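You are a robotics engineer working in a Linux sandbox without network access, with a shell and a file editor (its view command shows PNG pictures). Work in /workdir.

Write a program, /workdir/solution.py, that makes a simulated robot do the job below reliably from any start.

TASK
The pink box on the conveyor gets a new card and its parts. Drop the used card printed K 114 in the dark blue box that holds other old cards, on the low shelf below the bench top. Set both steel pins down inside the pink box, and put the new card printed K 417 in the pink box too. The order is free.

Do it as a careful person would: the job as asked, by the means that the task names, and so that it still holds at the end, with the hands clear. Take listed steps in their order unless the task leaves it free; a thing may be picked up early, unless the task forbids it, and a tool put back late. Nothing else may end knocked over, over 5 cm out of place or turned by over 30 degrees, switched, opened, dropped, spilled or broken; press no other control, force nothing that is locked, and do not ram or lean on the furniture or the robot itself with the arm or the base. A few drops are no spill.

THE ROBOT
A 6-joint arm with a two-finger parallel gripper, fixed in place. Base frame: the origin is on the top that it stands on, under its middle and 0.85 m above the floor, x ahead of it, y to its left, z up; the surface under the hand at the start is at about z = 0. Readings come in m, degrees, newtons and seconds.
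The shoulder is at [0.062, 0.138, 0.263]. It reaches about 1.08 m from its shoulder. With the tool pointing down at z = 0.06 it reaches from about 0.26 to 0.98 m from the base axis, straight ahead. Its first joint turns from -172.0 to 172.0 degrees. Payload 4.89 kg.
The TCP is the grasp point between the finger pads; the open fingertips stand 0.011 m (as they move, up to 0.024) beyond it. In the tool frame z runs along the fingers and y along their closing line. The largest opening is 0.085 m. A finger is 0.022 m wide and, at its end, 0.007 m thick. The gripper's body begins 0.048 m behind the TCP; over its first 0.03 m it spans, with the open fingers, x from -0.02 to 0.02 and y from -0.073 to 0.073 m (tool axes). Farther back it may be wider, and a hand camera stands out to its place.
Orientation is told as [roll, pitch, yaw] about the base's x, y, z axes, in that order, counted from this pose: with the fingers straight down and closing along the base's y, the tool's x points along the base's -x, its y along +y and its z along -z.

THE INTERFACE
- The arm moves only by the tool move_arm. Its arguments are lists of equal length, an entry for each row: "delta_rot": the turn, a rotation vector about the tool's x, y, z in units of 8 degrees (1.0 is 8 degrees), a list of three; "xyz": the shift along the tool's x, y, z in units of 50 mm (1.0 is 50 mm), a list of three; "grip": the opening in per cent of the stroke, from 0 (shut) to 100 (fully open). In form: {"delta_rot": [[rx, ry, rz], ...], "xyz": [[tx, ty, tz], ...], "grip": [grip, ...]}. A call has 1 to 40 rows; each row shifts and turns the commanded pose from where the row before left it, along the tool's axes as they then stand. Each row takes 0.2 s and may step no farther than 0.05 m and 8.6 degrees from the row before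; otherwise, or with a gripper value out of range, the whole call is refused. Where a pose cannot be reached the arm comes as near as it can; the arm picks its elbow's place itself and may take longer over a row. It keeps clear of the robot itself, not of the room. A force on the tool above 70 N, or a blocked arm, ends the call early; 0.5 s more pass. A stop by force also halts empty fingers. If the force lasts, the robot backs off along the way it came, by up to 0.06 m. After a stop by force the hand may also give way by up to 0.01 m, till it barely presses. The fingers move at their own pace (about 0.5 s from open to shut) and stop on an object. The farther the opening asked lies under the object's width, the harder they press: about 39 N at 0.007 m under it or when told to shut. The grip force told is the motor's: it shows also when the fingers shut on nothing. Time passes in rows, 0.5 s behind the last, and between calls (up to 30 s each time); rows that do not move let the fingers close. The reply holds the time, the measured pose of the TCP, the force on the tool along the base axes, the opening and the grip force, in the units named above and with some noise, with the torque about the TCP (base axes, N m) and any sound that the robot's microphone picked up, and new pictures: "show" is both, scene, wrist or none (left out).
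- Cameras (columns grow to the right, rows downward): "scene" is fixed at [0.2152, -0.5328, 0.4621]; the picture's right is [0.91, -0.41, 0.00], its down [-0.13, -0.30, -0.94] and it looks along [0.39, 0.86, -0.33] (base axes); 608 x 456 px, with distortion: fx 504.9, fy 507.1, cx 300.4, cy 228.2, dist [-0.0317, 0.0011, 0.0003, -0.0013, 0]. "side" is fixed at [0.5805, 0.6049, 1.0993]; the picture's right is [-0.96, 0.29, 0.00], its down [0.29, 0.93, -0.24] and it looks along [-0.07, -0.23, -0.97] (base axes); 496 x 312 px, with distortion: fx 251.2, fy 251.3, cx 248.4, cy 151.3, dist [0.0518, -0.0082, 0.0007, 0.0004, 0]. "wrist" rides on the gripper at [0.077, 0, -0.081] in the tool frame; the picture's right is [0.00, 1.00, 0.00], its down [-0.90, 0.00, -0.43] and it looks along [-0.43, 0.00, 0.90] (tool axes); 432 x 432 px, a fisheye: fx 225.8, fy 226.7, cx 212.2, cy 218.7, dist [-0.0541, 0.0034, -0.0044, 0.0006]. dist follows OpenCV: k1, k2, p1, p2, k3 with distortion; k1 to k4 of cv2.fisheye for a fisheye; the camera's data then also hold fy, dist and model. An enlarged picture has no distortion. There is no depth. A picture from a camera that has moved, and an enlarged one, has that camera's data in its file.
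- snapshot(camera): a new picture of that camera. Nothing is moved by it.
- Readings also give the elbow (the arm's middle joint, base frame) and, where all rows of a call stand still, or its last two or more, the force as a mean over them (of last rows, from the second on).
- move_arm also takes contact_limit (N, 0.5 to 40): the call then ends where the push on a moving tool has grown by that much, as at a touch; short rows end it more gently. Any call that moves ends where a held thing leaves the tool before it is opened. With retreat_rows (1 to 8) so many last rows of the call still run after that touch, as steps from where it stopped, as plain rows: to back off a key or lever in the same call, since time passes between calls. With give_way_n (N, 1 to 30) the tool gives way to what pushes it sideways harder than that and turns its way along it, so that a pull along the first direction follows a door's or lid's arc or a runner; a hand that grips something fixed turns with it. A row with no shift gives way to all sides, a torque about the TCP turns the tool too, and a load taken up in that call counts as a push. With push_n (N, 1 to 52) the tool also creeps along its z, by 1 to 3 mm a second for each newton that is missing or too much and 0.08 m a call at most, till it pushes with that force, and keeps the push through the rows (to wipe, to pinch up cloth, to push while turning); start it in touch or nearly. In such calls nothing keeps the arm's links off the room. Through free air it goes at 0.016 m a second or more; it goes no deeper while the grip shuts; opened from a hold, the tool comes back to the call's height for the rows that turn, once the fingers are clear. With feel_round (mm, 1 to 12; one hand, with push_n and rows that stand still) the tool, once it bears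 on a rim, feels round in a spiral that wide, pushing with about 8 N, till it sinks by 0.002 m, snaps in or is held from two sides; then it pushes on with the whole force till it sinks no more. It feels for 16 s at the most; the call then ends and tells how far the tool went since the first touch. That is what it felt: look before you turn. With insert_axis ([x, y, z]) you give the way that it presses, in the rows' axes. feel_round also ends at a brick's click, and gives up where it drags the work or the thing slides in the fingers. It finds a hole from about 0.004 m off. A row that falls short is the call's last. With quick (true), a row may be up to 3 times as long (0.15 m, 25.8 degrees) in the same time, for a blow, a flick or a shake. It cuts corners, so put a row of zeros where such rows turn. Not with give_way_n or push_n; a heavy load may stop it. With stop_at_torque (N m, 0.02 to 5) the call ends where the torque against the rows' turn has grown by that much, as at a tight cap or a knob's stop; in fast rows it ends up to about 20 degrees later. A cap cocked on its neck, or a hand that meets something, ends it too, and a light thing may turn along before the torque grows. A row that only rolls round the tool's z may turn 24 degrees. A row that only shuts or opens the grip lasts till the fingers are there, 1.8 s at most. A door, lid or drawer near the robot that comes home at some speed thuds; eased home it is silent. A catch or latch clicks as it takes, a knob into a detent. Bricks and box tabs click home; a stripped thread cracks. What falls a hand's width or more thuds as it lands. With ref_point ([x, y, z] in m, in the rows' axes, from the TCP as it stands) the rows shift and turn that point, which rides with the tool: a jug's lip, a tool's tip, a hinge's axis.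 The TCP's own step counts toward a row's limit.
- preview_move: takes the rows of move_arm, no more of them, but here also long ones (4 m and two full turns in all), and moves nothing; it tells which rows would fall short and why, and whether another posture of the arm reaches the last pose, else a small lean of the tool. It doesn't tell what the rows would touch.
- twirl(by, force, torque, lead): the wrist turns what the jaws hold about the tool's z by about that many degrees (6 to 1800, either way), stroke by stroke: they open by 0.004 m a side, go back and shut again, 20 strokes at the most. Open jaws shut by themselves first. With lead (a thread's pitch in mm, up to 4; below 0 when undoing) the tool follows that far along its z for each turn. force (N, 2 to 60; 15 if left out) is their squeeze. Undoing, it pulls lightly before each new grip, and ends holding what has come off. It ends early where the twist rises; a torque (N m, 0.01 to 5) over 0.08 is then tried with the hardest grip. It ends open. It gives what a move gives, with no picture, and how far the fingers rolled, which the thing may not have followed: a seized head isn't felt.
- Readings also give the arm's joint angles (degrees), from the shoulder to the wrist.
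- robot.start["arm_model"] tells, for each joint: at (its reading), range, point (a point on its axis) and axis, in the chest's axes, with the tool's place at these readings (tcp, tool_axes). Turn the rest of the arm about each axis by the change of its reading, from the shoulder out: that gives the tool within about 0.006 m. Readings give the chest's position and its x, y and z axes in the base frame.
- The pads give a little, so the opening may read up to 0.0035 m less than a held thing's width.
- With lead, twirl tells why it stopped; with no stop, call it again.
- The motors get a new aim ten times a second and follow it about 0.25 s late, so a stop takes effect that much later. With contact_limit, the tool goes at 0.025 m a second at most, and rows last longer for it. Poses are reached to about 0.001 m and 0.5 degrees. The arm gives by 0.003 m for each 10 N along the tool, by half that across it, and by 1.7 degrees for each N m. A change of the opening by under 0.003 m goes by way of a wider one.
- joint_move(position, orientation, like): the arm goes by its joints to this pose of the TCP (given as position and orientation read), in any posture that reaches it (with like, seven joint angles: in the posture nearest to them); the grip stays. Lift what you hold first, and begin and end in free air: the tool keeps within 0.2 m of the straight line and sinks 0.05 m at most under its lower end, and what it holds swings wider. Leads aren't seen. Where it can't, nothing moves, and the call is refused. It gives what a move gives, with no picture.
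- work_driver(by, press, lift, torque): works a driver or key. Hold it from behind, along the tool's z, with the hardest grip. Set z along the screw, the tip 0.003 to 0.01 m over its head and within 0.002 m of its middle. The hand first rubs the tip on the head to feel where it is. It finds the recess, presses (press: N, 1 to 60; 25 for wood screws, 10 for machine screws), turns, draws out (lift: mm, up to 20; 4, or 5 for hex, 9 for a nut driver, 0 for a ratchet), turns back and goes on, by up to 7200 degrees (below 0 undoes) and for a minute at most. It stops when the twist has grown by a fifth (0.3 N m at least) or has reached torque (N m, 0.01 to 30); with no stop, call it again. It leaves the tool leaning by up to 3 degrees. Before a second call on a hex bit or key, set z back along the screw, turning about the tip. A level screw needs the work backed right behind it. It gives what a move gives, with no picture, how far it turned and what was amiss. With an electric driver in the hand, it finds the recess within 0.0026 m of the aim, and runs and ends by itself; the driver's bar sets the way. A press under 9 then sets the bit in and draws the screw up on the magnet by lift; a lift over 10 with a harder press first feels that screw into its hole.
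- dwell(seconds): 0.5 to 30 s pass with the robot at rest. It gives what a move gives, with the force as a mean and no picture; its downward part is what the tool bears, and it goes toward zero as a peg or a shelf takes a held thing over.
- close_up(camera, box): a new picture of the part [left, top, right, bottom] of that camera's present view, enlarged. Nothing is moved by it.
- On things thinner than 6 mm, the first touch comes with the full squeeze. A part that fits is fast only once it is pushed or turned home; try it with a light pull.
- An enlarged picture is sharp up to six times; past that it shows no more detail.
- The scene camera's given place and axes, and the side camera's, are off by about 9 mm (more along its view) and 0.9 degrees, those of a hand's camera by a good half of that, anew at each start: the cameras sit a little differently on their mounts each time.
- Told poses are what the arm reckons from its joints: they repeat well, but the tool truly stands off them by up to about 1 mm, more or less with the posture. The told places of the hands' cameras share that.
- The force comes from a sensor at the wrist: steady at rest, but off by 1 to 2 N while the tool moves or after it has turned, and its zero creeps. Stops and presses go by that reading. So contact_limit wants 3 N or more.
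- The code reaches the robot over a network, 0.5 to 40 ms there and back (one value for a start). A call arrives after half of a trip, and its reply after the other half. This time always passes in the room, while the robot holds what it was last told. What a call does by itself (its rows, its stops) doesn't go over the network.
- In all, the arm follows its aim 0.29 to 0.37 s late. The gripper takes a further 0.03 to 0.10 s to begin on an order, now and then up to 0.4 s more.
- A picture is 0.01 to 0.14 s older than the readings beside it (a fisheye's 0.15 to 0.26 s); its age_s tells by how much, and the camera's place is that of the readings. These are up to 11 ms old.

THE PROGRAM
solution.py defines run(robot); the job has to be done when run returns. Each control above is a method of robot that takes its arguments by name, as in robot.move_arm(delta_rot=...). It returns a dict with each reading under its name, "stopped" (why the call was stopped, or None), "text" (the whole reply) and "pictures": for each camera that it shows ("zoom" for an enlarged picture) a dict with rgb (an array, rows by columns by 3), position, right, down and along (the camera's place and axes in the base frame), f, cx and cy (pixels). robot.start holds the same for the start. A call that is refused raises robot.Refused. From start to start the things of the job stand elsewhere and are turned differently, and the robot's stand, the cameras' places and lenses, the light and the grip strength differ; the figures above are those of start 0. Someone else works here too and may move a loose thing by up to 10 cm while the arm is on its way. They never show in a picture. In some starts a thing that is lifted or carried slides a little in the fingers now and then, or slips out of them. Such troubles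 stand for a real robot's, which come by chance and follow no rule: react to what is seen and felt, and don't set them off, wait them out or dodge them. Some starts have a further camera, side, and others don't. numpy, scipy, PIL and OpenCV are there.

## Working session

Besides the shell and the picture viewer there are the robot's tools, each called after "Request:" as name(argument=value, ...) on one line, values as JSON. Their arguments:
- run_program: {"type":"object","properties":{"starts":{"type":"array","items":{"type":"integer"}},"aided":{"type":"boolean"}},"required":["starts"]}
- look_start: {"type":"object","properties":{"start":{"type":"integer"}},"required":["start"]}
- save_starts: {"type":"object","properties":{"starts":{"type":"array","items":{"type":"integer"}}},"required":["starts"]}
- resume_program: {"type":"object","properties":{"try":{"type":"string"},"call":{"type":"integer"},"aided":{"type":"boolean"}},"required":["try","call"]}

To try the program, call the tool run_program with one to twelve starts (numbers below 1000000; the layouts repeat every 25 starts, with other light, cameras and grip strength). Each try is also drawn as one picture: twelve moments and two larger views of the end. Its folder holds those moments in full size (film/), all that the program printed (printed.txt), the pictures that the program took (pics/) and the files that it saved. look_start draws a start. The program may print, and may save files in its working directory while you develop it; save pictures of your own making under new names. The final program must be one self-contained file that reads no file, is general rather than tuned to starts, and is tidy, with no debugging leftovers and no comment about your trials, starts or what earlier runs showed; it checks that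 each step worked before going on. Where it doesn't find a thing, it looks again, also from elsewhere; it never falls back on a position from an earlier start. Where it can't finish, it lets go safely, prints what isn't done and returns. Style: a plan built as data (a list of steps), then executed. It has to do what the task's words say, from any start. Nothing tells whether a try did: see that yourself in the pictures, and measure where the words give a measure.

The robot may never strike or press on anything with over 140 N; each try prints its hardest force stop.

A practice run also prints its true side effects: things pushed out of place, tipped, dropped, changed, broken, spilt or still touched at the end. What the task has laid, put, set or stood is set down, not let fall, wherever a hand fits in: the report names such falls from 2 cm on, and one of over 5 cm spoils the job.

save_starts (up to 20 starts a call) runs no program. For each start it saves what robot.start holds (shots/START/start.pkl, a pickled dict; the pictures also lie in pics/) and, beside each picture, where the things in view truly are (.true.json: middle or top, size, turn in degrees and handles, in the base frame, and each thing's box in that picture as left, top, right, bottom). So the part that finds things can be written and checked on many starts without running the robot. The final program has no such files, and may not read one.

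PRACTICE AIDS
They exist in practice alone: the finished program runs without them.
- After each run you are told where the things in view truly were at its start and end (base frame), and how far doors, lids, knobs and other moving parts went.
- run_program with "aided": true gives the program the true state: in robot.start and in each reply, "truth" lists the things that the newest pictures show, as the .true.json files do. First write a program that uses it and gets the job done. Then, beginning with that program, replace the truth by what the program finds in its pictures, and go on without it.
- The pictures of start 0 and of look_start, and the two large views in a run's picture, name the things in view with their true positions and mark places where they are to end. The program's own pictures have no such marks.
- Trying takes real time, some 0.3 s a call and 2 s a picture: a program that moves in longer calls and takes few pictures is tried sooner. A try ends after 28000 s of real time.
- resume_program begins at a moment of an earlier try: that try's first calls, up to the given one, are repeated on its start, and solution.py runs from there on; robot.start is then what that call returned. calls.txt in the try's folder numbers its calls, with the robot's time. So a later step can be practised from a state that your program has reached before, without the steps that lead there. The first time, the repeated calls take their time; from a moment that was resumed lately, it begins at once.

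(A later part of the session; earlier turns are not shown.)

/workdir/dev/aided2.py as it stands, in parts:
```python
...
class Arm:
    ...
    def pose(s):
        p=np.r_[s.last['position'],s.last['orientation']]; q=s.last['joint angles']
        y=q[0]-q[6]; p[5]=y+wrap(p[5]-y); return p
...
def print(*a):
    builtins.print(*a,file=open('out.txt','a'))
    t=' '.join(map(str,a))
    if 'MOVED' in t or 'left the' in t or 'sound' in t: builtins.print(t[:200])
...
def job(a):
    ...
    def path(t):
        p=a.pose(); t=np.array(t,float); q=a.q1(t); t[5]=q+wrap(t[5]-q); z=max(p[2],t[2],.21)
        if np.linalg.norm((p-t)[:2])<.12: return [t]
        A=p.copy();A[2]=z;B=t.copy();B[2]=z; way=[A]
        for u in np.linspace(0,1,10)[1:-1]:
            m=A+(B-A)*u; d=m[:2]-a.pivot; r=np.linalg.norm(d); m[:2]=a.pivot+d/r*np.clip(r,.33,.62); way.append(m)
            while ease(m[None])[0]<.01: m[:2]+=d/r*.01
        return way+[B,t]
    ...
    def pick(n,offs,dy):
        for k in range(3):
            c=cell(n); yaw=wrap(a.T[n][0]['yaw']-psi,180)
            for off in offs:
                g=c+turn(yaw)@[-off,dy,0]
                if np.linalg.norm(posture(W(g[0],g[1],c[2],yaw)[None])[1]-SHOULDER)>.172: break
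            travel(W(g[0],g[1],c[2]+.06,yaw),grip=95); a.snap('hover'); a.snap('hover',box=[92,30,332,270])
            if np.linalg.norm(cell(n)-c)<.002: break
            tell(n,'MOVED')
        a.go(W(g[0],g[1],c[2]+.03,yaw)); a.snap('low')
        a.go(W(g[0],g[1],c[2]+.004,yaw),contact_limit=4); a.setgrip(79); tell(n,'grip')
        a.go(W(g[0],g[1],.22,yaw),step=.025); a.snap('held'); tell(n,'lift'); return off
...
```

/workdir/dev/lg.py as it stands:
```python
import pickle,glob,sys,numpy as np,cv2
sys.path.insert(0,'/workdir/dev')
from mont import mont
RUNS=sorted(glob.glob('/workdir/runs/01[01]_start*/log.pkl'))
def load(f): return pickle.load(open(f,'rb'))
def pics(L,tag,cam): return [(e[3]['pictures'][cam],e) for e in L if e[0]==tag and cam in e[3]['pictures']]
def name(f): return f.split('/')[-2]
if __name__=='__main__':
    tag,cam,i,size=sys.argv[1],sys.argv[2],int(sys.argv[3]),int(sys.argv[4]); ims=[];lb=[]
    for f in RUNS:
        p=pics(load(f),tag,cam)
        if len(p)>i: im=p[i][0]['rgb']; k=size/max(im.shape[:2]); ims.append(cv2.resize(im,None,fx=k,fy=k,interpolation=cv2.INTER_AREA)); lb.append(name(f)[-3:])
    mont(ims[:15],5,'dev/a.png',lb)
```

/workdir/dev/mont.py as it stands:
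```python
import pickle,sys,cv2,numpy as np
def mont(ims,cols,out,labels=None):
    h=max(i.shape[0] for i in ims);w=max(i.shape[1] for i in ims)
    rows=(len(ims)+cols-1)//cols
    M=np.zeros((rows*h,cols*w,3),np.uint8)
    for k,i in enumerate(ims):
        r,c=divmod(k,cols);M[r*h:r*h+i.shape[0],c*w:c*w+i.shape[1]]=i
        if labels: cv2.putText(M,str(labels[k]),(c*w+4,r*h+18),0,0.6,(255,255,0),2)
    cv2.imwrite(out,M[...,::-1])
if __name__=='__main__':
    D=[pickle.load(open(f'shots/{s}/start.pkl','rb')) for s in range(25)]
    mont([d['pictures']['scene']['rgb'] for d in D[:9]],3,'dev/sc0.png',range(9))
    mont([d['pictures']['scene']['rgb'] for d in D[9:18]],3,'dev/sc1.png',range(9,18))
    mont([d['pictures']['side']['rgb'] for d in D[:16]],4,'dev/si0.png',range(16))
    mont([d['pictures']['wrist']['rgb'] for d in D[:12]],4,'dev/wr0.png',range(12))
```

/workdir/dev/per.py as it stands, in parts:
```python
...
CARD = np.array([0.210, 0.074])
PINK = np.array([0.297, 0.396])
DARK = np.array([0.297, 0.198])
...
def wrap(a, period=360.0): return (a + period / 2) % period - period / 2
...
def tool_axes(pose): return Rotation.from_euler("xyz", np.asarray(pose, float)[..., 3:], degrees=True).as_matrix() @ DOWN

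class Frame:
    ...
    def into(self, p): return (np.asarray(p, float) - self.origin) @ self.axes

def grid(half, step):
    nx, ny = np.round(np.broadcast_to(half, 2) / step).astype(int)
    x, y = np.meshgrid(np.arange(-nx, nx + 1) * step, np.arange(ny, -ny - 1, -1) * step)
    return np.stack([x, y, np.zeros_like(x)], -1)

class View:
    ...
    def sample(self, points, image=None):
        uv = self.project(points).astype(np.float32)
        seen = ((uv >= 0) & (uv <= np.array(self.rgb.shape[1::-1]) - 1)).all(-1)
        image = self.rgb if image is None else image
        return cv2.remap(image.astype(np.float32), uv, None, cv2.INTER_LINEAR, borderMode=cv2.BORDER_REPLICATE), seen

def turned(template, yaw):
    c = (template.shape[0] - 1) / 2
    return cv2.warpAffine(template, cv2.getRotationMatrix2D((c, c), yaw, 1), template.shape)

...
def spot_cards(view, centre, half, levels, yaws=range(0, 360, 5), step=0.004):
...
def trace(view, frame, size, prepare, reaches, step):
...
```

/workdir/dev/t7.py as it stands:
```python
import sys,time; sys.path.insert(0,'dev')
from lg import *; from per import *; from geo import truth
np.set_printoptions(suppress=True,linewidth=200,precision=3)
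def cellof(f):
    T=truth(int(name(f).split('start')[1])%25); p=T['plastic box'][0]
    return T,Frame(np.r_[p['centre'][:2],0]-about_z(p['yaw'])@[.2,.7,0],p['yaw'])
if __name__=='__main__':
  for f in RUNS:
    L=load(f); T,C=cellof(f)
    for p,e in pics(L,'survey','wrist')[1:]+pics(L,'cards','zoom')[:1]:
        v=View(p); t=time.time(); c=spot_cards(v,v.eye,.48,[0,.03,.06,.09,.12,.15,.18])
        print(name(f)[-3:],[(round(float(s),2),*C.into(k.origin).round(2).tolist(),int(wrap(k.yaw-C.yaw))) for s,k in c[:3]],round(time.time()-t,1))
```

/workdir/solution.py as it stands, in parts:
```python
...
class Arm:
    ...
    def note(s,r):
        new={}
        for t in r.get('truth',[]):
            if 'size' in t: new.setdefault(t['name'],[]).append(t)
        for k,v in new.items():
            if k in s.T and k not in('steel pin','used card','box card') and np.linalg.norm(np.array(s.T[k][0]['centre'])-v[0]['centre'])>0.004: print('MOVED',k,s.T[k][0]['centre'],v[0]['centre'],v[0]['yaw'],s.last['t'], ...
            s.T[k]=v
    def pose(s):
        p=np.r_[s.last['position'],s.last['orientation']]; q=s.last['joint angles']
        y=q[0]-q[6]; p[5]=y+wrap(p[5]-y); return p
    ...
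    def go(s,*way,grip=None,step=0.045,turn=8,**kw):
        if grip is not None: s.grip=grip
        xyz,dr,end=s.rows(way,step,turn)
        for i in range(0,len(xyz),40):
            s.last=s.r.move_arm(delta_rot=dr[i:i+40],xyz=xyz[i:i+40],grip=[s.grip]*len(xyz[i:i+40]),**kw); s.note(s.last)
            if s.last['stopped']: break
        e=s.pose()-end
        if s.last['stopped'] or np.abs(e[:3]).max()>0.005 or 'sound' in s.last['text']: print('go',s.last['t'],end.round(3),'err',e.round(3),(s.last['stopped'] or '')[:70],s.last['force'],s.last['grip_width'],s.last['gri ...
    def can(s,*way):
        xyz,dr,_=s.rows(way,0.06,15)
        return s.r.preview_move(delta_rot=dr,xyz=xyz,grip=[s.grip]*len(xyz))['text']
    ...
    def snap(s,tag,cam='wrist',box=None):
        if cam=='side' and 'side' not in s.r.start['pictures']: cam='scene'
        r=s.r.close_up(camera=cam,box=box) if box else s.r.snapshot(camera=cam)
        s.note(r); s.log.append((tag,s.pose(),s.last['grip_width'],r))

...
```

```bash
cd /workdir && python - <<'E'
import sys; sys.path.insert(0,'dev')
from lg import *
ims=[];lb=[]
for f in RUNS:
    if name(f)[-3:] not in('108','124'): continue
    L=load(f)
    for tag,cam,i in(('low','wrist',0),('held','wrist',0),('darkheld','wrist',0),('entry','wrist',0),('pinkheld','wrist',0)):
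        im=pics(L,tag,cam)[i][0]['rgb']; k=330/max(im.shape[:2]); ims.append(cv2.resize(im,None,fx=k,fy=k,interpolation=cv2.INTER_AREA)); lb.append(name(f)[-3:]+tag)
mont(ims,5,'dev/a.png',lb)
E
grep -l "left the tool" runs/*/printed.txt; grep -h "left the tool" runs/00*/printed.txt | cut -c1-420
```

```text
runs/008_start6/printed.txt
runs/011_start108/printed.txt
go 55.0 [ 0.65 -0.01  0.24  0.    0.    0.  ] err [ -0.085  -0.148  -0.      0.      0.3   -19.6  ] stopped in row 19: the held thing left the tool; the commanded pose is now the measured one [-2.4, 0.3, 1.5] 0.068 3.0 []
```

View /workdir/dev/a.png

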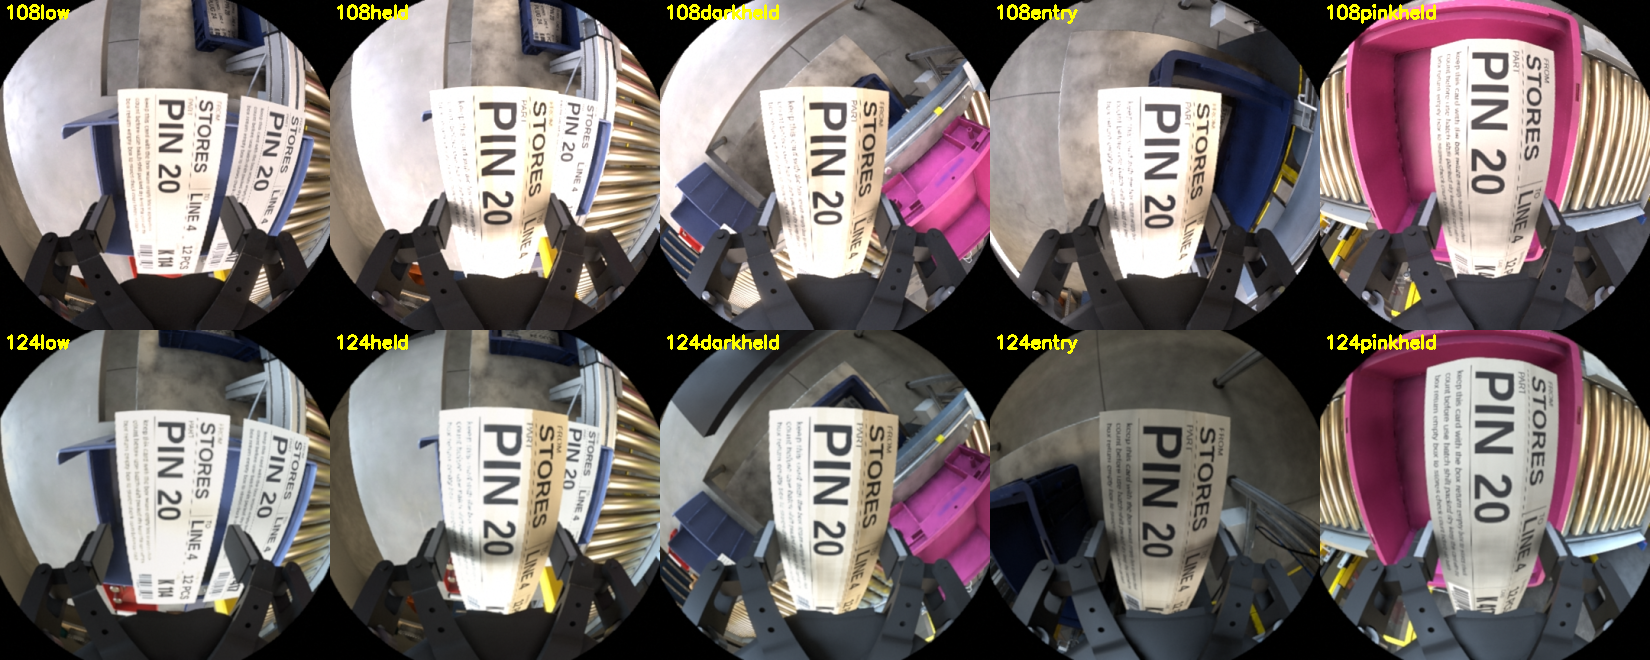

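```bash
cd /workdir && cat >> dev/per.py <<'E'

def colour_mask(rgb, hues, least):
    hsv = cv2.cvtColor(cv2.GaussianBlur(rgb.astype(np.float32), (0, 0), 1.0) / 255, cv2.COLOR_RGB2HSV)
    return ((hsv[..., 0] - hues[0]) % 360 < (hues[1] - hues[0]) % 360) & (hsv[..., 1] > least) & (hsv[..., 2] > 0.12)
def is_pink(rgb): return colour_mask(rgb, (285, 352), 0.3)
def is_red(rgb): return colour_mask(rgb, (342, 16), 0.35)
def is_yellow(rgb): return colour_mask(rgb, (32, 70), 0.5)
def blueness(rgb):
    rgb = cv2.GaussianBlur(rgb, (0, 0), 1.0)
    b = (rgb[..., 2] - rgb[..., :2].mean(-1)) / (rgb.mean(-1) + 6)
    return b
def is_navy(rgb):
    b = blueness(rgb)
    return b - np.percentile(b, 35) > 0.22

def hidden_by_hand(view, points, card_end=None):
    tool = tool_axes(view.pose)
    eye, d = (view.eye - view.pose[:3]) @ tool, (points - view.eye) @ tool
    x, y = np.moveaxis(eye[:2] + d[..., :2] * (-eye[2] / np.maximum(d[..., 2:], 1e-3)), -1, 0)
    hidden = (x < -0.04) | ((x < 0.028) & (np.abs(y) > view.opening / 2 - 0.012))
    if card_end is not None:
        hidden |= (x < card_end + 0.005) & (np.abs(y) < 0.04)
    return hidden

def match_box(view, is_colour, size, centre, half, card_end=None, limit=None, step=0.003):
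    points = grid(half, step) + centre
    rgb, seen = view.sample(points)
    seen &= ~hidden_by_hand(view, points, card_end)
    if limit: seen &= limit(points)
    field = (np.where(is_colour(rgb), 1, -1) * seen).astype(np.float32)
    outside = (np.abs(grid(np.hypot(*size) / 2 + 0.03, step)[..., :2]) - size / 2).max(-1)
    inner, outer = [(np.abs(outside - m) < 0.011).astype(np.float32) for m in (-0.011, 0.011)]
    best = (-1, None)
    for yaw in np.arange(0, 180, 2.0):
        score = (cv2.filter2D(field, -1, turned(inner, yaw), borderType=cv2.BORDER_CONSTANT)
                 - cv2.filter2D(np.maximum(field, 0), -1, turned(outer, yaw), borderType=cv2.BORDER_CONSTANT)) / inner.sum()
        if score.max() > best[0]:
            best = (score.max(), Frame(points.reshape(-1, 3)[score.argmax()], yaw))
    view.dbg = np.where(field[..., None] > 0, rgb * [2, 1, 1] + [60, 0, 0], rgb * np.where(seen, 1, .4)[..., None]).clip(0, 255).astype(np.uint8)
    return best

GLYPHS = {"K": [[(0, 0), (0, 8)], [(3, 0), (0, 4.5)], [(1.2, 3.3), (3, 8)]],
          "1": [[(0, 1.2), (1.4, 0), (1.4, 8)]],
          "4": [[(2.4, 8), (2.4, 0), (0, 6), (3, 6)]],
          "7": [[(0, 0), (2.8, 0), (1, 8)]], " ": []}
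def lettering(text):
    image, x = np.zeros((120, 300), np.uint8), 2.0
    for letter in text:
        strokes = [np.array(s) + [x, 2] for s in GLYPHS[letter]]
        cv2.polylines(image, [np.int32(s * 10) for s in strokes], False, 1, 14)
        x = max([s[:, 0].max() for s in strokes], default=x) + 1.9
    return image
def squared_up(ink):
    x, y, w, h = cv2.boundingRect(ink)
    return cv2.GaussianBlur(cv2.resize(ink[y:y + h, x:x + w].astype(np.float32), (72, 32), interpolation=cv2.INTER_AREA), (0, 0), 1.2)
def read_number(view, card):
    rgb, seen = view.sample(card.out(grid((0.027, 0.0105), 0.0003) + [0.068, -0.0015, 0]))
    grey = cv2.GaussianBlur(rgb.mean(-1), (0, 0), 1)
    ink = cv2.morphologyEx((grey < np.percentile(grey, [5, 80]).mean()).astype(np.uint8), cv2.MORPH_OPEN, np.ones((5, 3)))
    _, labels, stats, _ = cv2.connectedComponentsWithStats(ink)
    ink &= stats[labels, cv2.CC_STAT_HEIGHT] > 35
    if not seen.all() or not ink.any(): return 0, 0
    view.dbg = squared_up(ink)
    return [np.corrcoef(squared_up(ink).ravel(), squared_up(lettering(t)).ravel())[0, 1] for t in ("K 114", "K 417")]

def measure_cards(view, centre, half, levels):
    out = []
    for score, card in spot_cards(view, centre, half, levels):
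        if score < 0.5: continue
        near = spot_cards(view, card.origin, 0.17, card.origin[2] + np.linspace(-0.02, 0.02, 9), card.yaw + np.array([-2, 0, 2]))
        near = [n for n in near if np.linalg.norm((n[1].origin - card.origin)[:2]) < 0.04]
        if near and near[0][0] > 0.62:
            out.append((near[0][0],) + trace(view, near[0][1], CARD, without_print, (0.006, 0.003, 0.0015), 0.0005))
    return out

def steeliness(rgb):
    return np.clip(1.6 - 4 * (rgb.max(-1) - rgb.min(-1)) / (rgb.max(-1) + 10), 0, 1)
def spot_pins(view, centre, half, step=0.0005):
    radius = np.linalg.norm(grid(0.02, step), axis=-1)
    score = 0
    for z, rings in ((0.046, ((0, 0.0095, 0.5), (0.0105, 0.0125, -0.25))), (0.004, ((0.011, 0.0148, 0.5), (0.0155, 0.019, -0.75)))):
        points = grid(half, step) + centre
        rgb, seen = view.sample(points + [0, 0, z])
        kernel = sum(w * ((radius >= a) & (radius < b)) / ((radius >= a) & (radius < b)).sum() for a, b, w in rings)
        score = score + cv2.filter2D((steeliness(rgb) * seen).astype(np.float32), -1, kernel)
    peaks = (score == cv2.dilate(score, np.ones((81, 81)))) & (score > 0.1)
    return sorted(zip(score[peaks], points[peaks]), key=lambda p: -p[0])
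E
cat > dev/t9.py <<'E'
from t7 import *
ims=[];lb=[]
for f in RUNS:
    L=load(f); T,C=cellof(f); b=T['small plastic box'][0]; s=name(f)[-3:]
    def mk(p,e): v=View(p,e[1]); v.opening=e[2]; return v
    for tag,cam,end in(('gap','wrist',None),('gap','zoom',None),('darkheld','wrist',.08)):
      for p,e in pics(L,tag,cam):
        v=mk(p,e); eye=C.into(v.eye); ymax=eye[1]+(.445-eye[1])*(eye[2]+.149)/(eye[2]+.08)
        sc,k=match_box(v,is_navy,DARK,C.out([.22,.35,-.149]),.36,end,lambda P:(C.into(P)[...,1]<ymax)&(C.into(P)[...,1]>.12))
        s+=' | %.2f %s %d'%(sc,((C.into(k.origin)-C.into(b['centre']))[:2]*1e3).round(),wrap(k.yaw-b['yaw']-90,180))
        if (tag,cam)==('gap','wrist'): ims.append(v.dbg); lb.append(name(f)[-3:])
    for tag,end in(('pink',None),('pinkheld',.105),('pinkpin',None)):
      for p,e in pics(L,tag,'wrist')[:1]:
        v=mk(p,e); sc,k=match_box(v,is_pink,PINK,C.out([.22,.65,.148]),.4,end)
        s+=' P %.2f %s %d'%(sc,((C.into(k.origin)[:2]-[.2,.7])*1e3).round(),wrap(k.yaw-C.yaw,180))
    print(s)
mont(ims,7,'a.png',lb)
E
cat > dev/t10.py <<'E'
from t7 import *
ims=[]
for f in RUNS[::2]+sorted(glob.glob('/workdir/runs/012*/log.pkl'))[2:5]:
    L=load(f); T,C=cellof(f); s=name(f)[-3:]
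    for p,e in pics(L,'cards','zoom')[-3:]+pics(L,'hover','zoom')[:1]+pics(L,'end','zoom'):
        v=View(p,e[1]); end=e[0]=='end'; s+=' |'
        for sc,k,px,g in measure_cards(v,C.out([.2,.7,0] if end else [.67,.29,0]),.2,[0] if end else [.10,.125,.15]):
            r=read_number(v,k); new=C.into(k.origin)[1]>.29
            s+=' %.2f/%d(%.2f %.2f)'%(sc,g.sum(),r[int(new)],r[1-int(new)])
            if r[0]: ims.append(np.uint8(np.dstack([v.dbg]*3)*255))
    print(s); s='    pins'
    for p,e in pics(L,'tray','zoom')+pics(L,'pins','zoom')+pics(L,'end','zoom'):
        v=View(p,e[1]); end=e[0]=='end'; tr=np.array([t['centre'] for t in e[3]['truth'] if t['name']=='steel pin']); s+=' |'
        for sc,q in spot_pins(v,np.r_[tr[:,:2].mean(0),.004],.1)[:3]: s+=' %.2f:%.0f'%(sc,np.linalg.norm((tr-q)[:,:2],axis=1).min()*1e3)
    print(s)
ims=[np.uint8(np.dstack([squared_up(lettering(t))]*3)*255) for t in('K 114','K 417')]+ims
mont([cv2.copyMakeBorder(i,3,3,3,3,0) for i in ims[:48]],12,'b.png')
E
cd dev; (python t9.py > t9.txt 2>&1 &) ; python t10.py; sleep 5; cat t9.txt
```

```text
106 | 0.79/96(0.88 0.59) 0.84/96(0.86 0.51) | 0.81/96(0.85 0.51) 0.81/96(0.86 0.59) | 0.82/96(0.87 0.52) 0.83/96(0.88 0.59) | | 0.76/96(0.88 0.58)
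    pins | 0.63:4 0.60:7 0.27:90 | 0.49:5 0.49:6 0.35:83 | | 0.68:5 0.64:4 0.23:74
109 | 0.81/96(0.88 0.51) 0.81/96(0.86 0.60) | 0.81/96(0.86 0.51) 0.82/96(0.90 0.59) | 0.81/96(0.84 0.50) 0.82/96(0.87 0.60) | | 0.75/96(0.89 0.59)
    pins | 0.71:9 0.58:8 0.30:121 | 0.63:7 0.56:6 0.36:90 | | 0.78:8 0.70:8 0.27:77
101 | 0.81/96(0.88 0.52) 0.80/96(0.87 0.60) | 0.80/96(0.88 0.53) 0.79/96(0.87 0.59) | 0.81/96(0.86 0.53) 0.81/96(0.87 0.61) | | 0.77/96(0.86 0.59)
    pins | 0.61:2 0.60:2 0.34:94 | 0.49:0 0.44:0 0.34:88 | | 0.72:1 0.71:3 0.28:71
107 | 0.80/96(0.88 0.53) 0.79/96(0.90 0.57) | 0.81/96(0.86 0.51) 0.79/96(0.88 0.58) | 0.81/96(0.88 0.59) 0.81/96(0.89 0.54)
    pins
111 | 0.79/96(0.87 0.60) 0.83/96(0.86 0.51) | 0.77/96(0.86 0.59) 0.82/96(0.85 0.51) | 0.80/96(0.83 0.51) 0.82/96(0.85 0.59) | | 0.77/96(0.89 0.58)
    pins | 0.70:3 0.66:3 0.33:118 | 0.64:3 0.59:2 0.40:81 | | 0.73:4 0.73:6 0.21:75
114 | 0.81/96(0.88 0.52) 0.82/94(0.87 0.60) | 0.82/96(0.85 0.50) 0.79/95(0.86 0.59) | 0.83/96(0.83 0.50) 0.79/93(0.85 0.60) | | 0.76/96(0.89 0.59)
    pins | 0.73:2 0.66:3 0.31:116 | 0.71:7 0.71:3 0.31:116 | | 0.74:4 0.73:5 0.22:73
121 | 0.77/96(0.86 0.58) 0.82/96(0.87 0.52) | 0.81/96(0.87 0.52) 0.80/96(0.86 0.59) | 0.78/96(0.89 0.60) 0.82/96(0.87 0.51) | | 0.76/96(0.89 0.56)
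    pins | 0.66:8 0.65:9 0.27:125 | 0.58:5 0.51:6 0.38:82 | | 0.70:6 0.63:7 0.22:74
124 | 0.80/96(0.89 0.59) 0.82/96(0.86 0.51) | 0.81/96(0.87 0.51) 0.82/96(0.89 0.58) | 0.83/96(0.87 0.53) 0.83/96(0.89 0.58) | | 0.78/96(0.90 0.55)
    pins | 0.56:9 0.51:6 0.34:100 | 0.46:7 0.44:5 0.30:56 | | 0.64:8 0.53:9 0.21:75
104 | 0.85/96(0.88 0.55) 0.80/93(0.88 0.59) | 0.80/96(0.89 0.59) 0.77/95(0.88 0.53) |
    pins
108 | 0.82/96(0.86 0.51) 0.75/90(0.90 0.58) | 0.80/96(0.90 0.59) 0.76/96(0.88 0.53) |
    pins
114 | 0.81/96(0.86 0.51) 0.79/80(0.88 0.60) | 0.82/96(0.86 0.60) 0.75/95(0.89 0.52) |
    pins
```

View /workdir/dev/a.png

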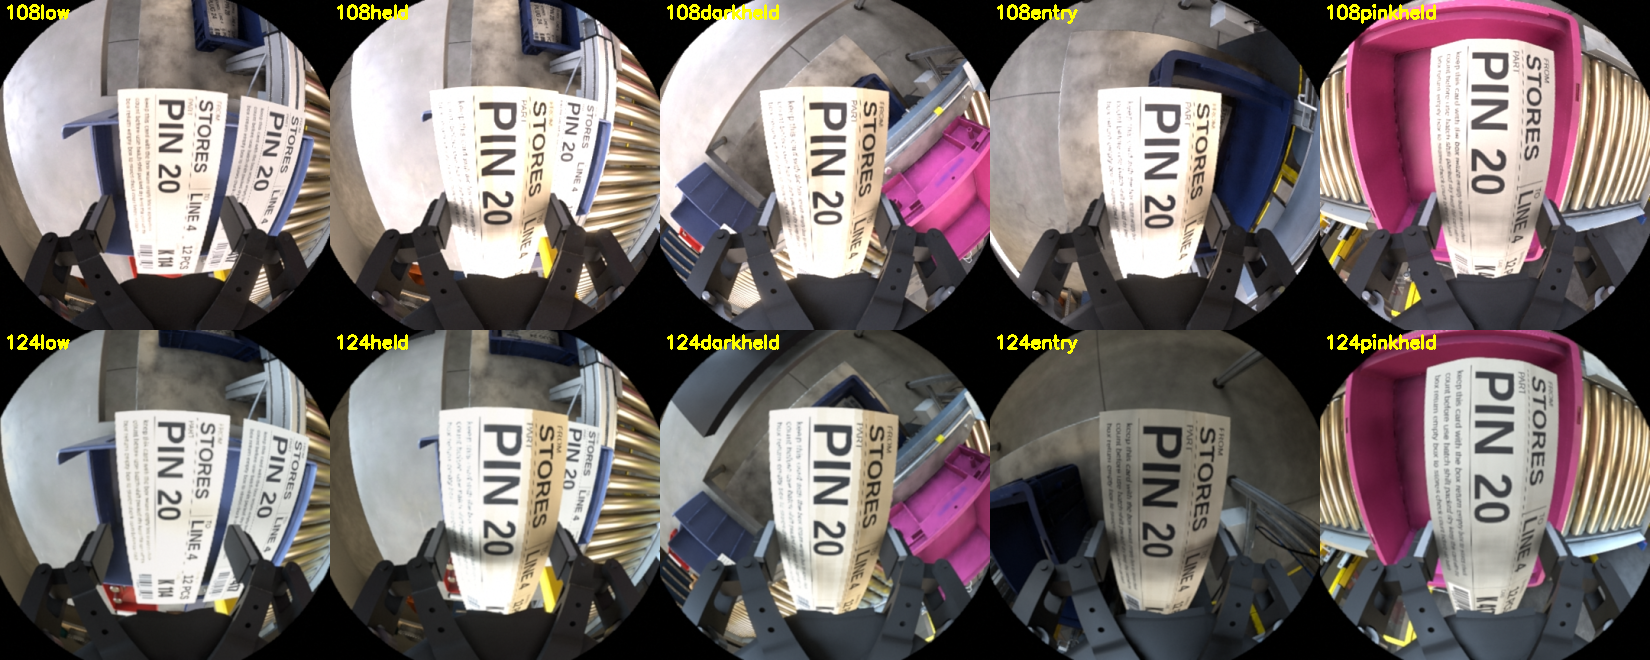

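View /workdir/dev/b.png

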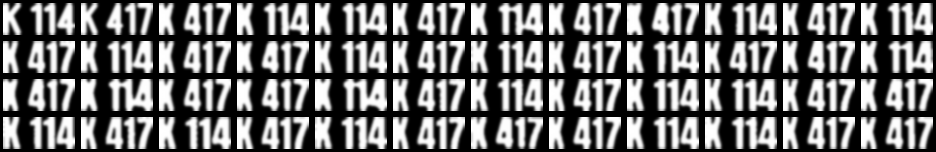

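```bash
cd /workdir/dev; while pgrep -f t9.py >/dev/null; do sleep 3; done; cat t9.txt
```

```text
106 | 0.50 [9. 6.] -1 | 0.45 [9. 9.] 1 | 0.23 [6. 3.] 1 P 0.91 [2. 4.] 0 P 0.43 [2. 4.] 0 P 0.52 [-64.  -2.] 0
107 P 0.87 [-3. -5.] 1
109 | 0.42 [-7.  7.] 1 | 0.41 [-7.  7.] 1 | 0.00 [-43.  40.] -35 P 0.91 [-4. 10.] 0 P 0.45 [-4. 10.] 0 P 0.49 [-67.  10.] 0
100 | 0.56 [-11.  -6.] 1 | 0.54 [-11.  -6.] 1 | 0.00 [118. -48.] 57 P 0.89 [-10.  -5.] 0 P 0.45 [-7.  4.] 0 P 0.47 [-70.  10.] 0
101 | 0.50 [ 2. -1.] 0 | 0.47 [ 2. -1.] 0 | 0.00 [-71. 237.] 52 P 0.85 [ 1. -1.] 1 P 0.42 [1. 7.] 1 P 0.41 [-31.   5.] -1
104 | 0.83 [7. 1.] -1 | 0.75 [7. 1.] -1 | 0.18 [ 1. -2.] -1 P 0.60 [ 5. -2.] 0 P 0.33 [-1.  7.] 0 P 0.39 [-70. -14.] 0
107 | 0.45 [-6. -7.] 2 | 0.43 [-6. -7.] 0 P 0.87 [-1. -8.] 1
108 | 0.31 [-5. -3.] 1 | 0.23 [-3. -1.] 1 | 0.01 [-58.  59.] -87 P 0.82 [-5.  1.] -1 P 0.37 [-10.   5.] 1 P 0.38 [-33.  12.] -1
111 | 0.76 [ 1. -5.] 0 | 0.75 [ 1. -5.] 0 | 0.28 [-2. -5.] 0 P 0.88 [ 2. -5.] 0 P 0.44 [2. 7.] 0 P 0.50 [-70.   1.] 0
112 | 0.60 [2. 0.] 0 | 0.57 [2. 0.] 0 | 0.02 [-232.  264.] -40 P 0.89 [5. 1.] 0 P 0.42 [ 5. 10.] 0 P 0.51 [-67.   4.] 0
114 | 0.62 [ 3. -2.] -1 | 0.59 [ 3. -2.] -1 | 0.20 [-6. 10.] 1 P 0.77 [2. 1.] 0 P 0.35 [-4.  7.] 0 P 0.40 [-37.   4.] 0
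117 | 0.57 [  6. -12.] 2 | 0.50 [ 6. -9.] 2 | 0.18 [  3. -12.] 2 P 0.84 [ 8. -8.] 0 P 0.33 [2. 4.] 2 P 0.44 [-70.  -5.] 0
121 | 0.78 [ 6. -8.] -1 | 0.72 [ 6. -5.] -1 | 0.34 [  0. -11.] -1 P 0.83 [ 5. -5.] 0 P 0.41 [2. 7.] 0 P 0.43 [-67.  -8.] 0
123 | 0.69 [10.  5.] -1 | 0.58 [12.  7.] -1 | 0.33 [14.  1.] -1 P 0.83 [7. 5.] -1
124 | 0.58 [-5. -8.] 0 | 0.47 [-8. -5.] 0 | 0.24 [-5.  1.] 0 P 0.84 [-7. -8.] 0 P 0.45 [-7.  4.] 0 P 0.48 [-64.   7.] 0
```

View /workdir/dev/a.png

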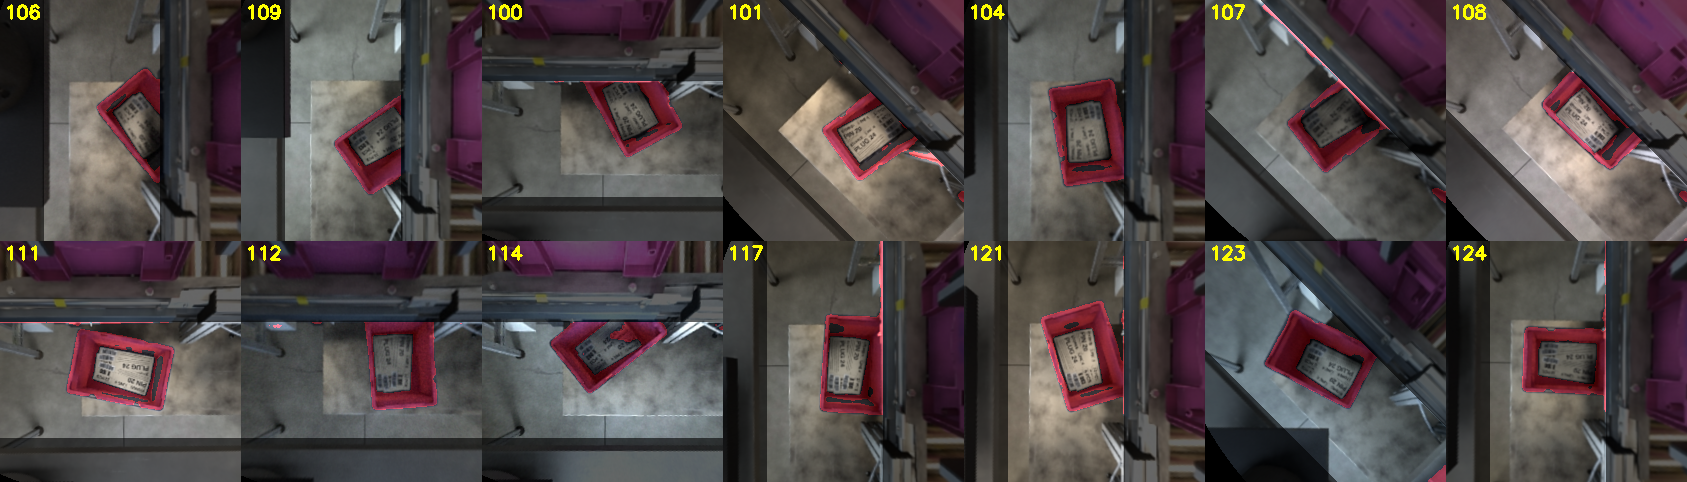

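```bash
cd /workdir && cat > dev/main.py <<'E'
"""Give the pink box on the conveyor its new card and its two steel pins, and drop the used card with the old ones.

Things are found with the wrist camera, whose mount is first calibrated on the cards. A card is taken by its long
edges, so that it arches between the fingers. A pose is [x, y, z, roll, pitch, yaw] in the base frame (m, degrees).
"""
from collections import namedtuple

import cv2
import numpy as np
from scipy import ndimage
from scipy.optimize import least_squares
from scipy.spatial.transform import Rotation

USED_CARD, NEW_CARD = "K 114", "K 417"

# Sizes of the things, and heights of their rims and floors over the bench top.
CARD = np.array([0.210, 0.074])
PINK, PINK_INSIDE, PINK_RIM = np.array([0.297, 0.396]), np.array([0.260, 0.345]), 0.148
DARK, DARK_INSIDE, DARK_RIM = np.array([0.297, 0.198]), np.array([0.250, 0.165]), -0.149
TRAY, TRAY_RIM = np.array([0.170, 0.120]), 0.035
FLOOR, BOX_DEPTH, PIN_LENGTH = 0.004, 0.144, 0.046

# The card's form as blocks of print (x from, x to, y from, y to, darkness), and the strokes of its lettering.
CARD_PRINT = [(-0.099, -0.044, 0.017, 0.027, 0.6), (-0.025, 0.019, 0.017, 0.027, 0.5),
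              (0.043, 0.093, 0.017, 0.027, 0.5), (-0.098, -0.025, -0.010, 0.007, 1.0),
              (0.048, 0.088, -0.010, 0.007, 1.0), (0.041, 0.094, -0.032, -0.017, 0.7),
              (-0.099, 0.024, -0.032, -0.016, 0.2)]
NUMBER_FIELD = np.array([0.068, -0.0015, 0.0])
GLYPHS = {"K": [[(0, 0), (0, 8)], [(3, 0), (0, 4.5)], [(1.2, 3.3), (3, 8)]],
          "1": [[(0, 1.2), (1.4, 0), (1.4, 8)]],
          "4": [[(2.4, 8), (2.4, 0), (0, 6), (3, 6)]],
          "7": [[(0, 0), (2.8, 0), (1, 8)]],
          " ": []}

# The furniture as boxes in the station's frame: origin under the pink box, x along the conveyor, y across it.
CONVEYOR_EDGE, BENCH_EDGE, GAP_ENDS = -0.26, -0.55, (-0.33, 0.36)
FURNITURE = {"conveyor": ((-2, CONVEYOR_EDGE, -0.07), (2, 0.3, 0.025)),
             "brackets under it": ((-2, CONVEYOR_EDGE + 0.016, -0.10), (2, 0.3, 0)),
             "its leg": ((0.24, CONVEYOR_EDGE + 0.005, -1), (0.30, -0.2, 0)),
             "bench": ((-2, -0.8, -0.06), (2, BENCH_EDGE, 0)),
             "left wing and what stands on it": ((-2, BENCH_EDGE, -0.06), (GAP_ENDS[0], CONVEYOR_EDGE, 0.13)),
             "right wing and what stands on it": ((GAP_ENDS[1], BENCH_EDGE, -0.06), (2, CONVEYOR_EDGE, 0.13))}
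POST_HEIGHT = 0.39
OVER_POSTS, OVER_BOXES = 0.46, 0.24

# The robot.
TOOL_DOWN = np.diag([-1.0, 1.0, -1.0])
SHOULDER = np.array([0.06, 0.0, 0.263])
UPPER_ARM, FOREARM = 0.425, 0.392
BASE_PLATE = ((-0.2, -0.222, 0.05), (0.168, 0.14, 0.113))
HAND_CAMERA = np.array([0.077, 0.0, -0.081])
HAND_BALLS = np.array(
    [(x, side * y, z, r) for x in (-0.006, 0.006) for side in (-1, 1)
     for y, z, r in ((0.047, 0.007, 0.007), (0.042, 0.012, 0.005), (0.047, -0.012, 0.007))]
    + [(x, y, -z, 0.01) for x in (-0.008, 0.008) for y in (-0.06, 0.06) for z in np.linspace(0.036, 0.08, 4)]
    + [(x, 0, -z, 0.02) for x in (-0.037, 0.079) for z in (0.093, 0.108)]
    + [(0, 0, -z, 0.041) for z in np.arange(0.115, 0.27, 0.025)])
OPEN, ROUND_CARD, ON_CARD, OFF_PIN, ROUND_PIN, SHUT = 100, 94, 79, 45, 35, 0


class Trouble(Exception):
    """A step did not work out."""


# ---------------------------------------------------------------- geometry

def wrap(angle, period=360.0):
    return (angle + period / 2) % period - period / 2


def about_z(angle):
    return Rotation.from_euler("z", angle, degrees=True).as_matrix()


def tool_axes(poses):
    return Rotation.from_euler("xyz", np.asarray(poses, float)[..., 3:], degrees=True).as_matrix() @ TOOL_DOWN


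def bearing(point):
    return np.degrees(np.arctan2(point[1] - SHOULDER[1], point[0] - SHOULDER[0]))


def outward(yaw, point, period=180.0):
    """Of the directions that equal yaw but for the period, the one that points most nearly away from the robot."""
    return bearing(point) + wrap(yaw - bearing(point), period)


def at_height(pose, z):
    return np.r_[pose[:2], z, pose[3:]]


def grid(half, step):
    """Level points round the origin, laid out like a picture taken from above."""
    nx, ny = np.round(np.broadcast_to(half, 2) / step).astype(int)
    x, y = np.meshgrid(np.arange(-nx, nx + 1) * step, np.arange(ny, -ny - 1, -1) * step)
    return np.stack([x, y, np.zeros_like(x)], -1)


def beyond(points, size):
    """How far points lie outside a centred rectangle (negative inside it)."""
    return (np.abs(points[..., :2]) - size / 2).max(-1)


class Frame:
    """A level frame: a place and a turn about z."""

    def __init__(self, origin, yaw=0.0):
        self.origin, self.yaw, self.axes = np.array(origin, float), float(yaw), about_z(yaw)

    def out(self, points):
        return np.asarray(points, float) @ self.axes.T + self.origin

    def into(self, points):
        return (np.asarray(points, float) - self.origin) @ self.axes


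class View:
    """A picture with its camera; mount is the wrist camera's error as a shift and a turn in the tool's axes."""

    def __init__(self, picture, pose=None, opening=None, mount=None):
        self.picture, self.pose, self.opening, self.rgb = picture, pose, opening, picture["rgb"]
        self.eye = np.array(picture["position"], float)
        self.axes = Rotation.from_matrix(np.column_stack([picture[k] for k in ("right", "down", "along")])).as_matrix()
        if mount is not None:
            self.eye += tool_axes(pose) @ mount[:3]
            self.axes = Rotation.from_rotvec(tool_axes(pose) @ mount[3:]).as_matrix() @ self.axes
        self.focal = np.array([picture["f"], picture.get("fy", picture["f"])])
        self.centre = np.array([picture["cx"], picture["cy"]])
        self.fisheye = picture.get("model") == "fisheye"
        self.dist = np.array(picture.get("dist", np.zeros(4)), float)

    def remounted(self, mount):
        return View(self.picture, self.pose, self.opening, mount)

    def project(self, points):
        local = (np.asarray(points, float) - self.eye) @ self.axes
        radius = np.hypot(local[..., 0], local[..., 1]) + 1e-12
        angle = np.minimum(np.arctan2(radius, local[..., 2]), 1.2)
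        spread, terms = (angle, self.dist) if self.fisheye else (np.tan(angle), self.dist[:2])
        spread = spread * np.polyval(np.r_[terms[::-1], 1], spread ** 2)
        pixels = local[..., :2] * (spread / radius)[..., None] * self.focal + self.centre
        return np.where(angle[..., None] < 1.0, pixels, -1e3)

    def on_level(self, pixels, z):
        flat = (np.reshape(pixels, (-1, 1, 2)) - self.centre) / self.focal
        flat = (cv2.fisheye if self.fisheye else cv2).undistortPoints(flat, np.eye(3), self.dist)
        rays = np.c_[flat[:, 0], np.ones(len(flat))] @ self.axes.T
        return self.eye + rays * ((z - self.eye[2]) / rays[:, 2:])

    def sample(self, points):
        """The colours at a sheet of points, and which of the points are in the picture."""
        pixels = self.project(points).astype(np.float32)
        seen = ((pixels >= 0) & (pixels <= np.array(self.rgb.shape[1::-1]) - 1)).all(-1)
        return cv2.remap(np.float32(self.rgb), pixels, None, cv2.INTER_LINEAR, borderMode=cv2.BORDER_REPLICATE), seen

    def past_hand(self, points, load=()):
        """Which points are not hidden by the hand or by what it holds."""
        tool = tool_axes(self.pose)
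        eye, rays = (self.eye - self.pose[:3]) @ tool, (points - self.eye) @ tool
        x, y = np.moveaxis(eye[:2] - rays[..., :2] * eye[2] / np.maximum(rays[..., 2:], 1e-3), -1, 0)
        hidden = (x < -0.04) | ((x < 0.028) & (np.abs(np.abs(y) - self.opening / 2 - 0.014) < 0.026))
        if len(load):
            hidden |= (x < max(load[:, 0].max(), 0.035) + 0.005) & (np.abs(y) < load[:, 1].max() + 0.004)
        return ~hidden


# ---------------------------------------------------------------- finding boxes, posts and pins

def colour_mask(rgb, hue_from, hue_to, saturation):
    hsv = cv2.cvtColor(cv2.GaussianBlur(np.float32(rgb), (0, 0), 1.0) / 255, cv2.COLOR_RGB2HSV)
    in_hue = (hsv[..., 0] - hue_from) % 360 < (hue_to - hue_from) % 360
    return in_hue & (hsv[..., 1] > saturation) & (hsv[..., 2] > 0.12)


def is_pink(rgb):
    return colour_mask(rgb, 285, 352, 0.3)


def is_red(rgb):
    return colour_mask(rgb, 342, 16, 0.35)


def is_yellow(rgb):
    return colour_mask(rgb, 30, 70, 0.45)


def is_dark_blue(rgb):
    rgb = cv2.GaussianBlur(rgb, (0, 0), 1.0)
    blueness = (rgb[..., 2] - rgb[..., :2].mean(-1)) / (rgb.mean(-1) + 6)
    return blueness - np.percentile(blueness, 35) > 0.22


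def redness(rgb):
    return np.clip((rgb[..., 0] - rgb[..., 1]) / (rgb[..., 0] + rgb[..., 1] + 20), 0, 0.25)


def greyness(rgb):
    return np.clip(1.6 - 4 * (rgb.max(-1) - rgb.min(-1)) / (rgb.max(-1) + 10), 0, 1)


def turned(template, yaw):
    middle = (len(template) - 1) / 2
    return cv2.warpAffine(np.float32(template), cv2.getRotationMatrix2D((middle, middle), float(yaw), 1), template.shape)


def correlate(image, template):
    return cv2.filter2D(np.float32(image), -1, template, borderType=cv2.BORDER_CONSTANT)


def blobs(mask, least):
    """The connected parts of a mask that have at least so many pixels, largest first."""
    labels, count = ndimage.label(mask)
    sizes = np.bincount(labels.ravel())
    return [labels == k for k in sorted(range(1, count + 1), key=lambda k: -sizes[k]) if sizes[k] >= least]


def pink_hints(view):
    """Rough places within the arm's range where a picture shows much pink."""
    for blob in blobs(is_pink(view.rgb), 150)[:1]:
        place = view.on_level(np.argwhere(blob).mean(0)[::-1], PINK_RIM / 2)[0]
        if 0.3 < np.linalg.norm(place[:2]) < 1.4 and abs(bearing(place)) < 130:
            yield place


def match_box(view, is_colour, size, points, visible):
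    """The coloured rim of this size that best fits a sheet of points: the share of it that is seen, and its frame."""
    rgb, seen = view.sample(points)
    field = np.where(is_colour(rgb), 1, -1) * (seen & visible)
    distance = beyond(grid(np.hypot(*size) / 2 + 0.03, points[0, 1, 0] - points[0, 0, 0]), size)
    rim, surround = np.abs(distance + 0.011) < 0.011, np.abs(distance - 0.011) < 0.011
    best = (-1.0, None)
    for yaw in range(0, 180, 2):
        score = (correlate(field, turned(rim, yaw)) - correlate(field > 0, turned(surround, yaw))) / rim.sum()
        if score.max() > best[0]:
            best = (score.max(), Frame(points.reshape(-1, 3)[score.argmax()], yaw))
    return best


def spot_posts(view, station):
    """Boxes round the places on the bench over which everything is yellow."""
    local = grid((1.0, 0.28), 0.005) + [0, CONVEYOR_EDGE - 0.28, 0]
    yellow = other = 0
    for z in np.linspace(0.02, 0.22, 6):
        points = station.out(local + [0, 0, z])
        rgb, seen = view.sample(points)
        seen &= view.past_hand(points)
        yellow, other = yellow + (seen & is_yellow(rgb)), other + (seen & ~is_yellow(rgb))
    return [(station, local[blob].min(0), local[blob].max(0) + [0, 0, POST_HEIGHT])
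            for blob in blobs((yellow >= 4) & (other == 0), 20)]


def standing_pins(view, holder, size, step=0.0005):
    """The feet of the pins that stand in a coloured holder: each shows a grey top over a wider grey flange."""
    radius = np.linalg.norm(grid(0.02, step), axis=-1)
    local = grid(size / 2 + 0.01, step)
    feet = holder.out(local)
    feet[..., 2] = FLOOR
    score = 0
    for z, rings in ((PIN_LENGTH, ((0, 0.0095, 0.5), (0.0105, 0.0125, -0.25))),
                     (0.004, ((0.011, 0.0148, 0.5), (0.0155, 0.019, -0.75)))):
        rgb, seen = view.sample(feet + [0, 0, z])
        for inner, outer, weight in rings:
            ring = (radius >= inner) & (radius < outer)
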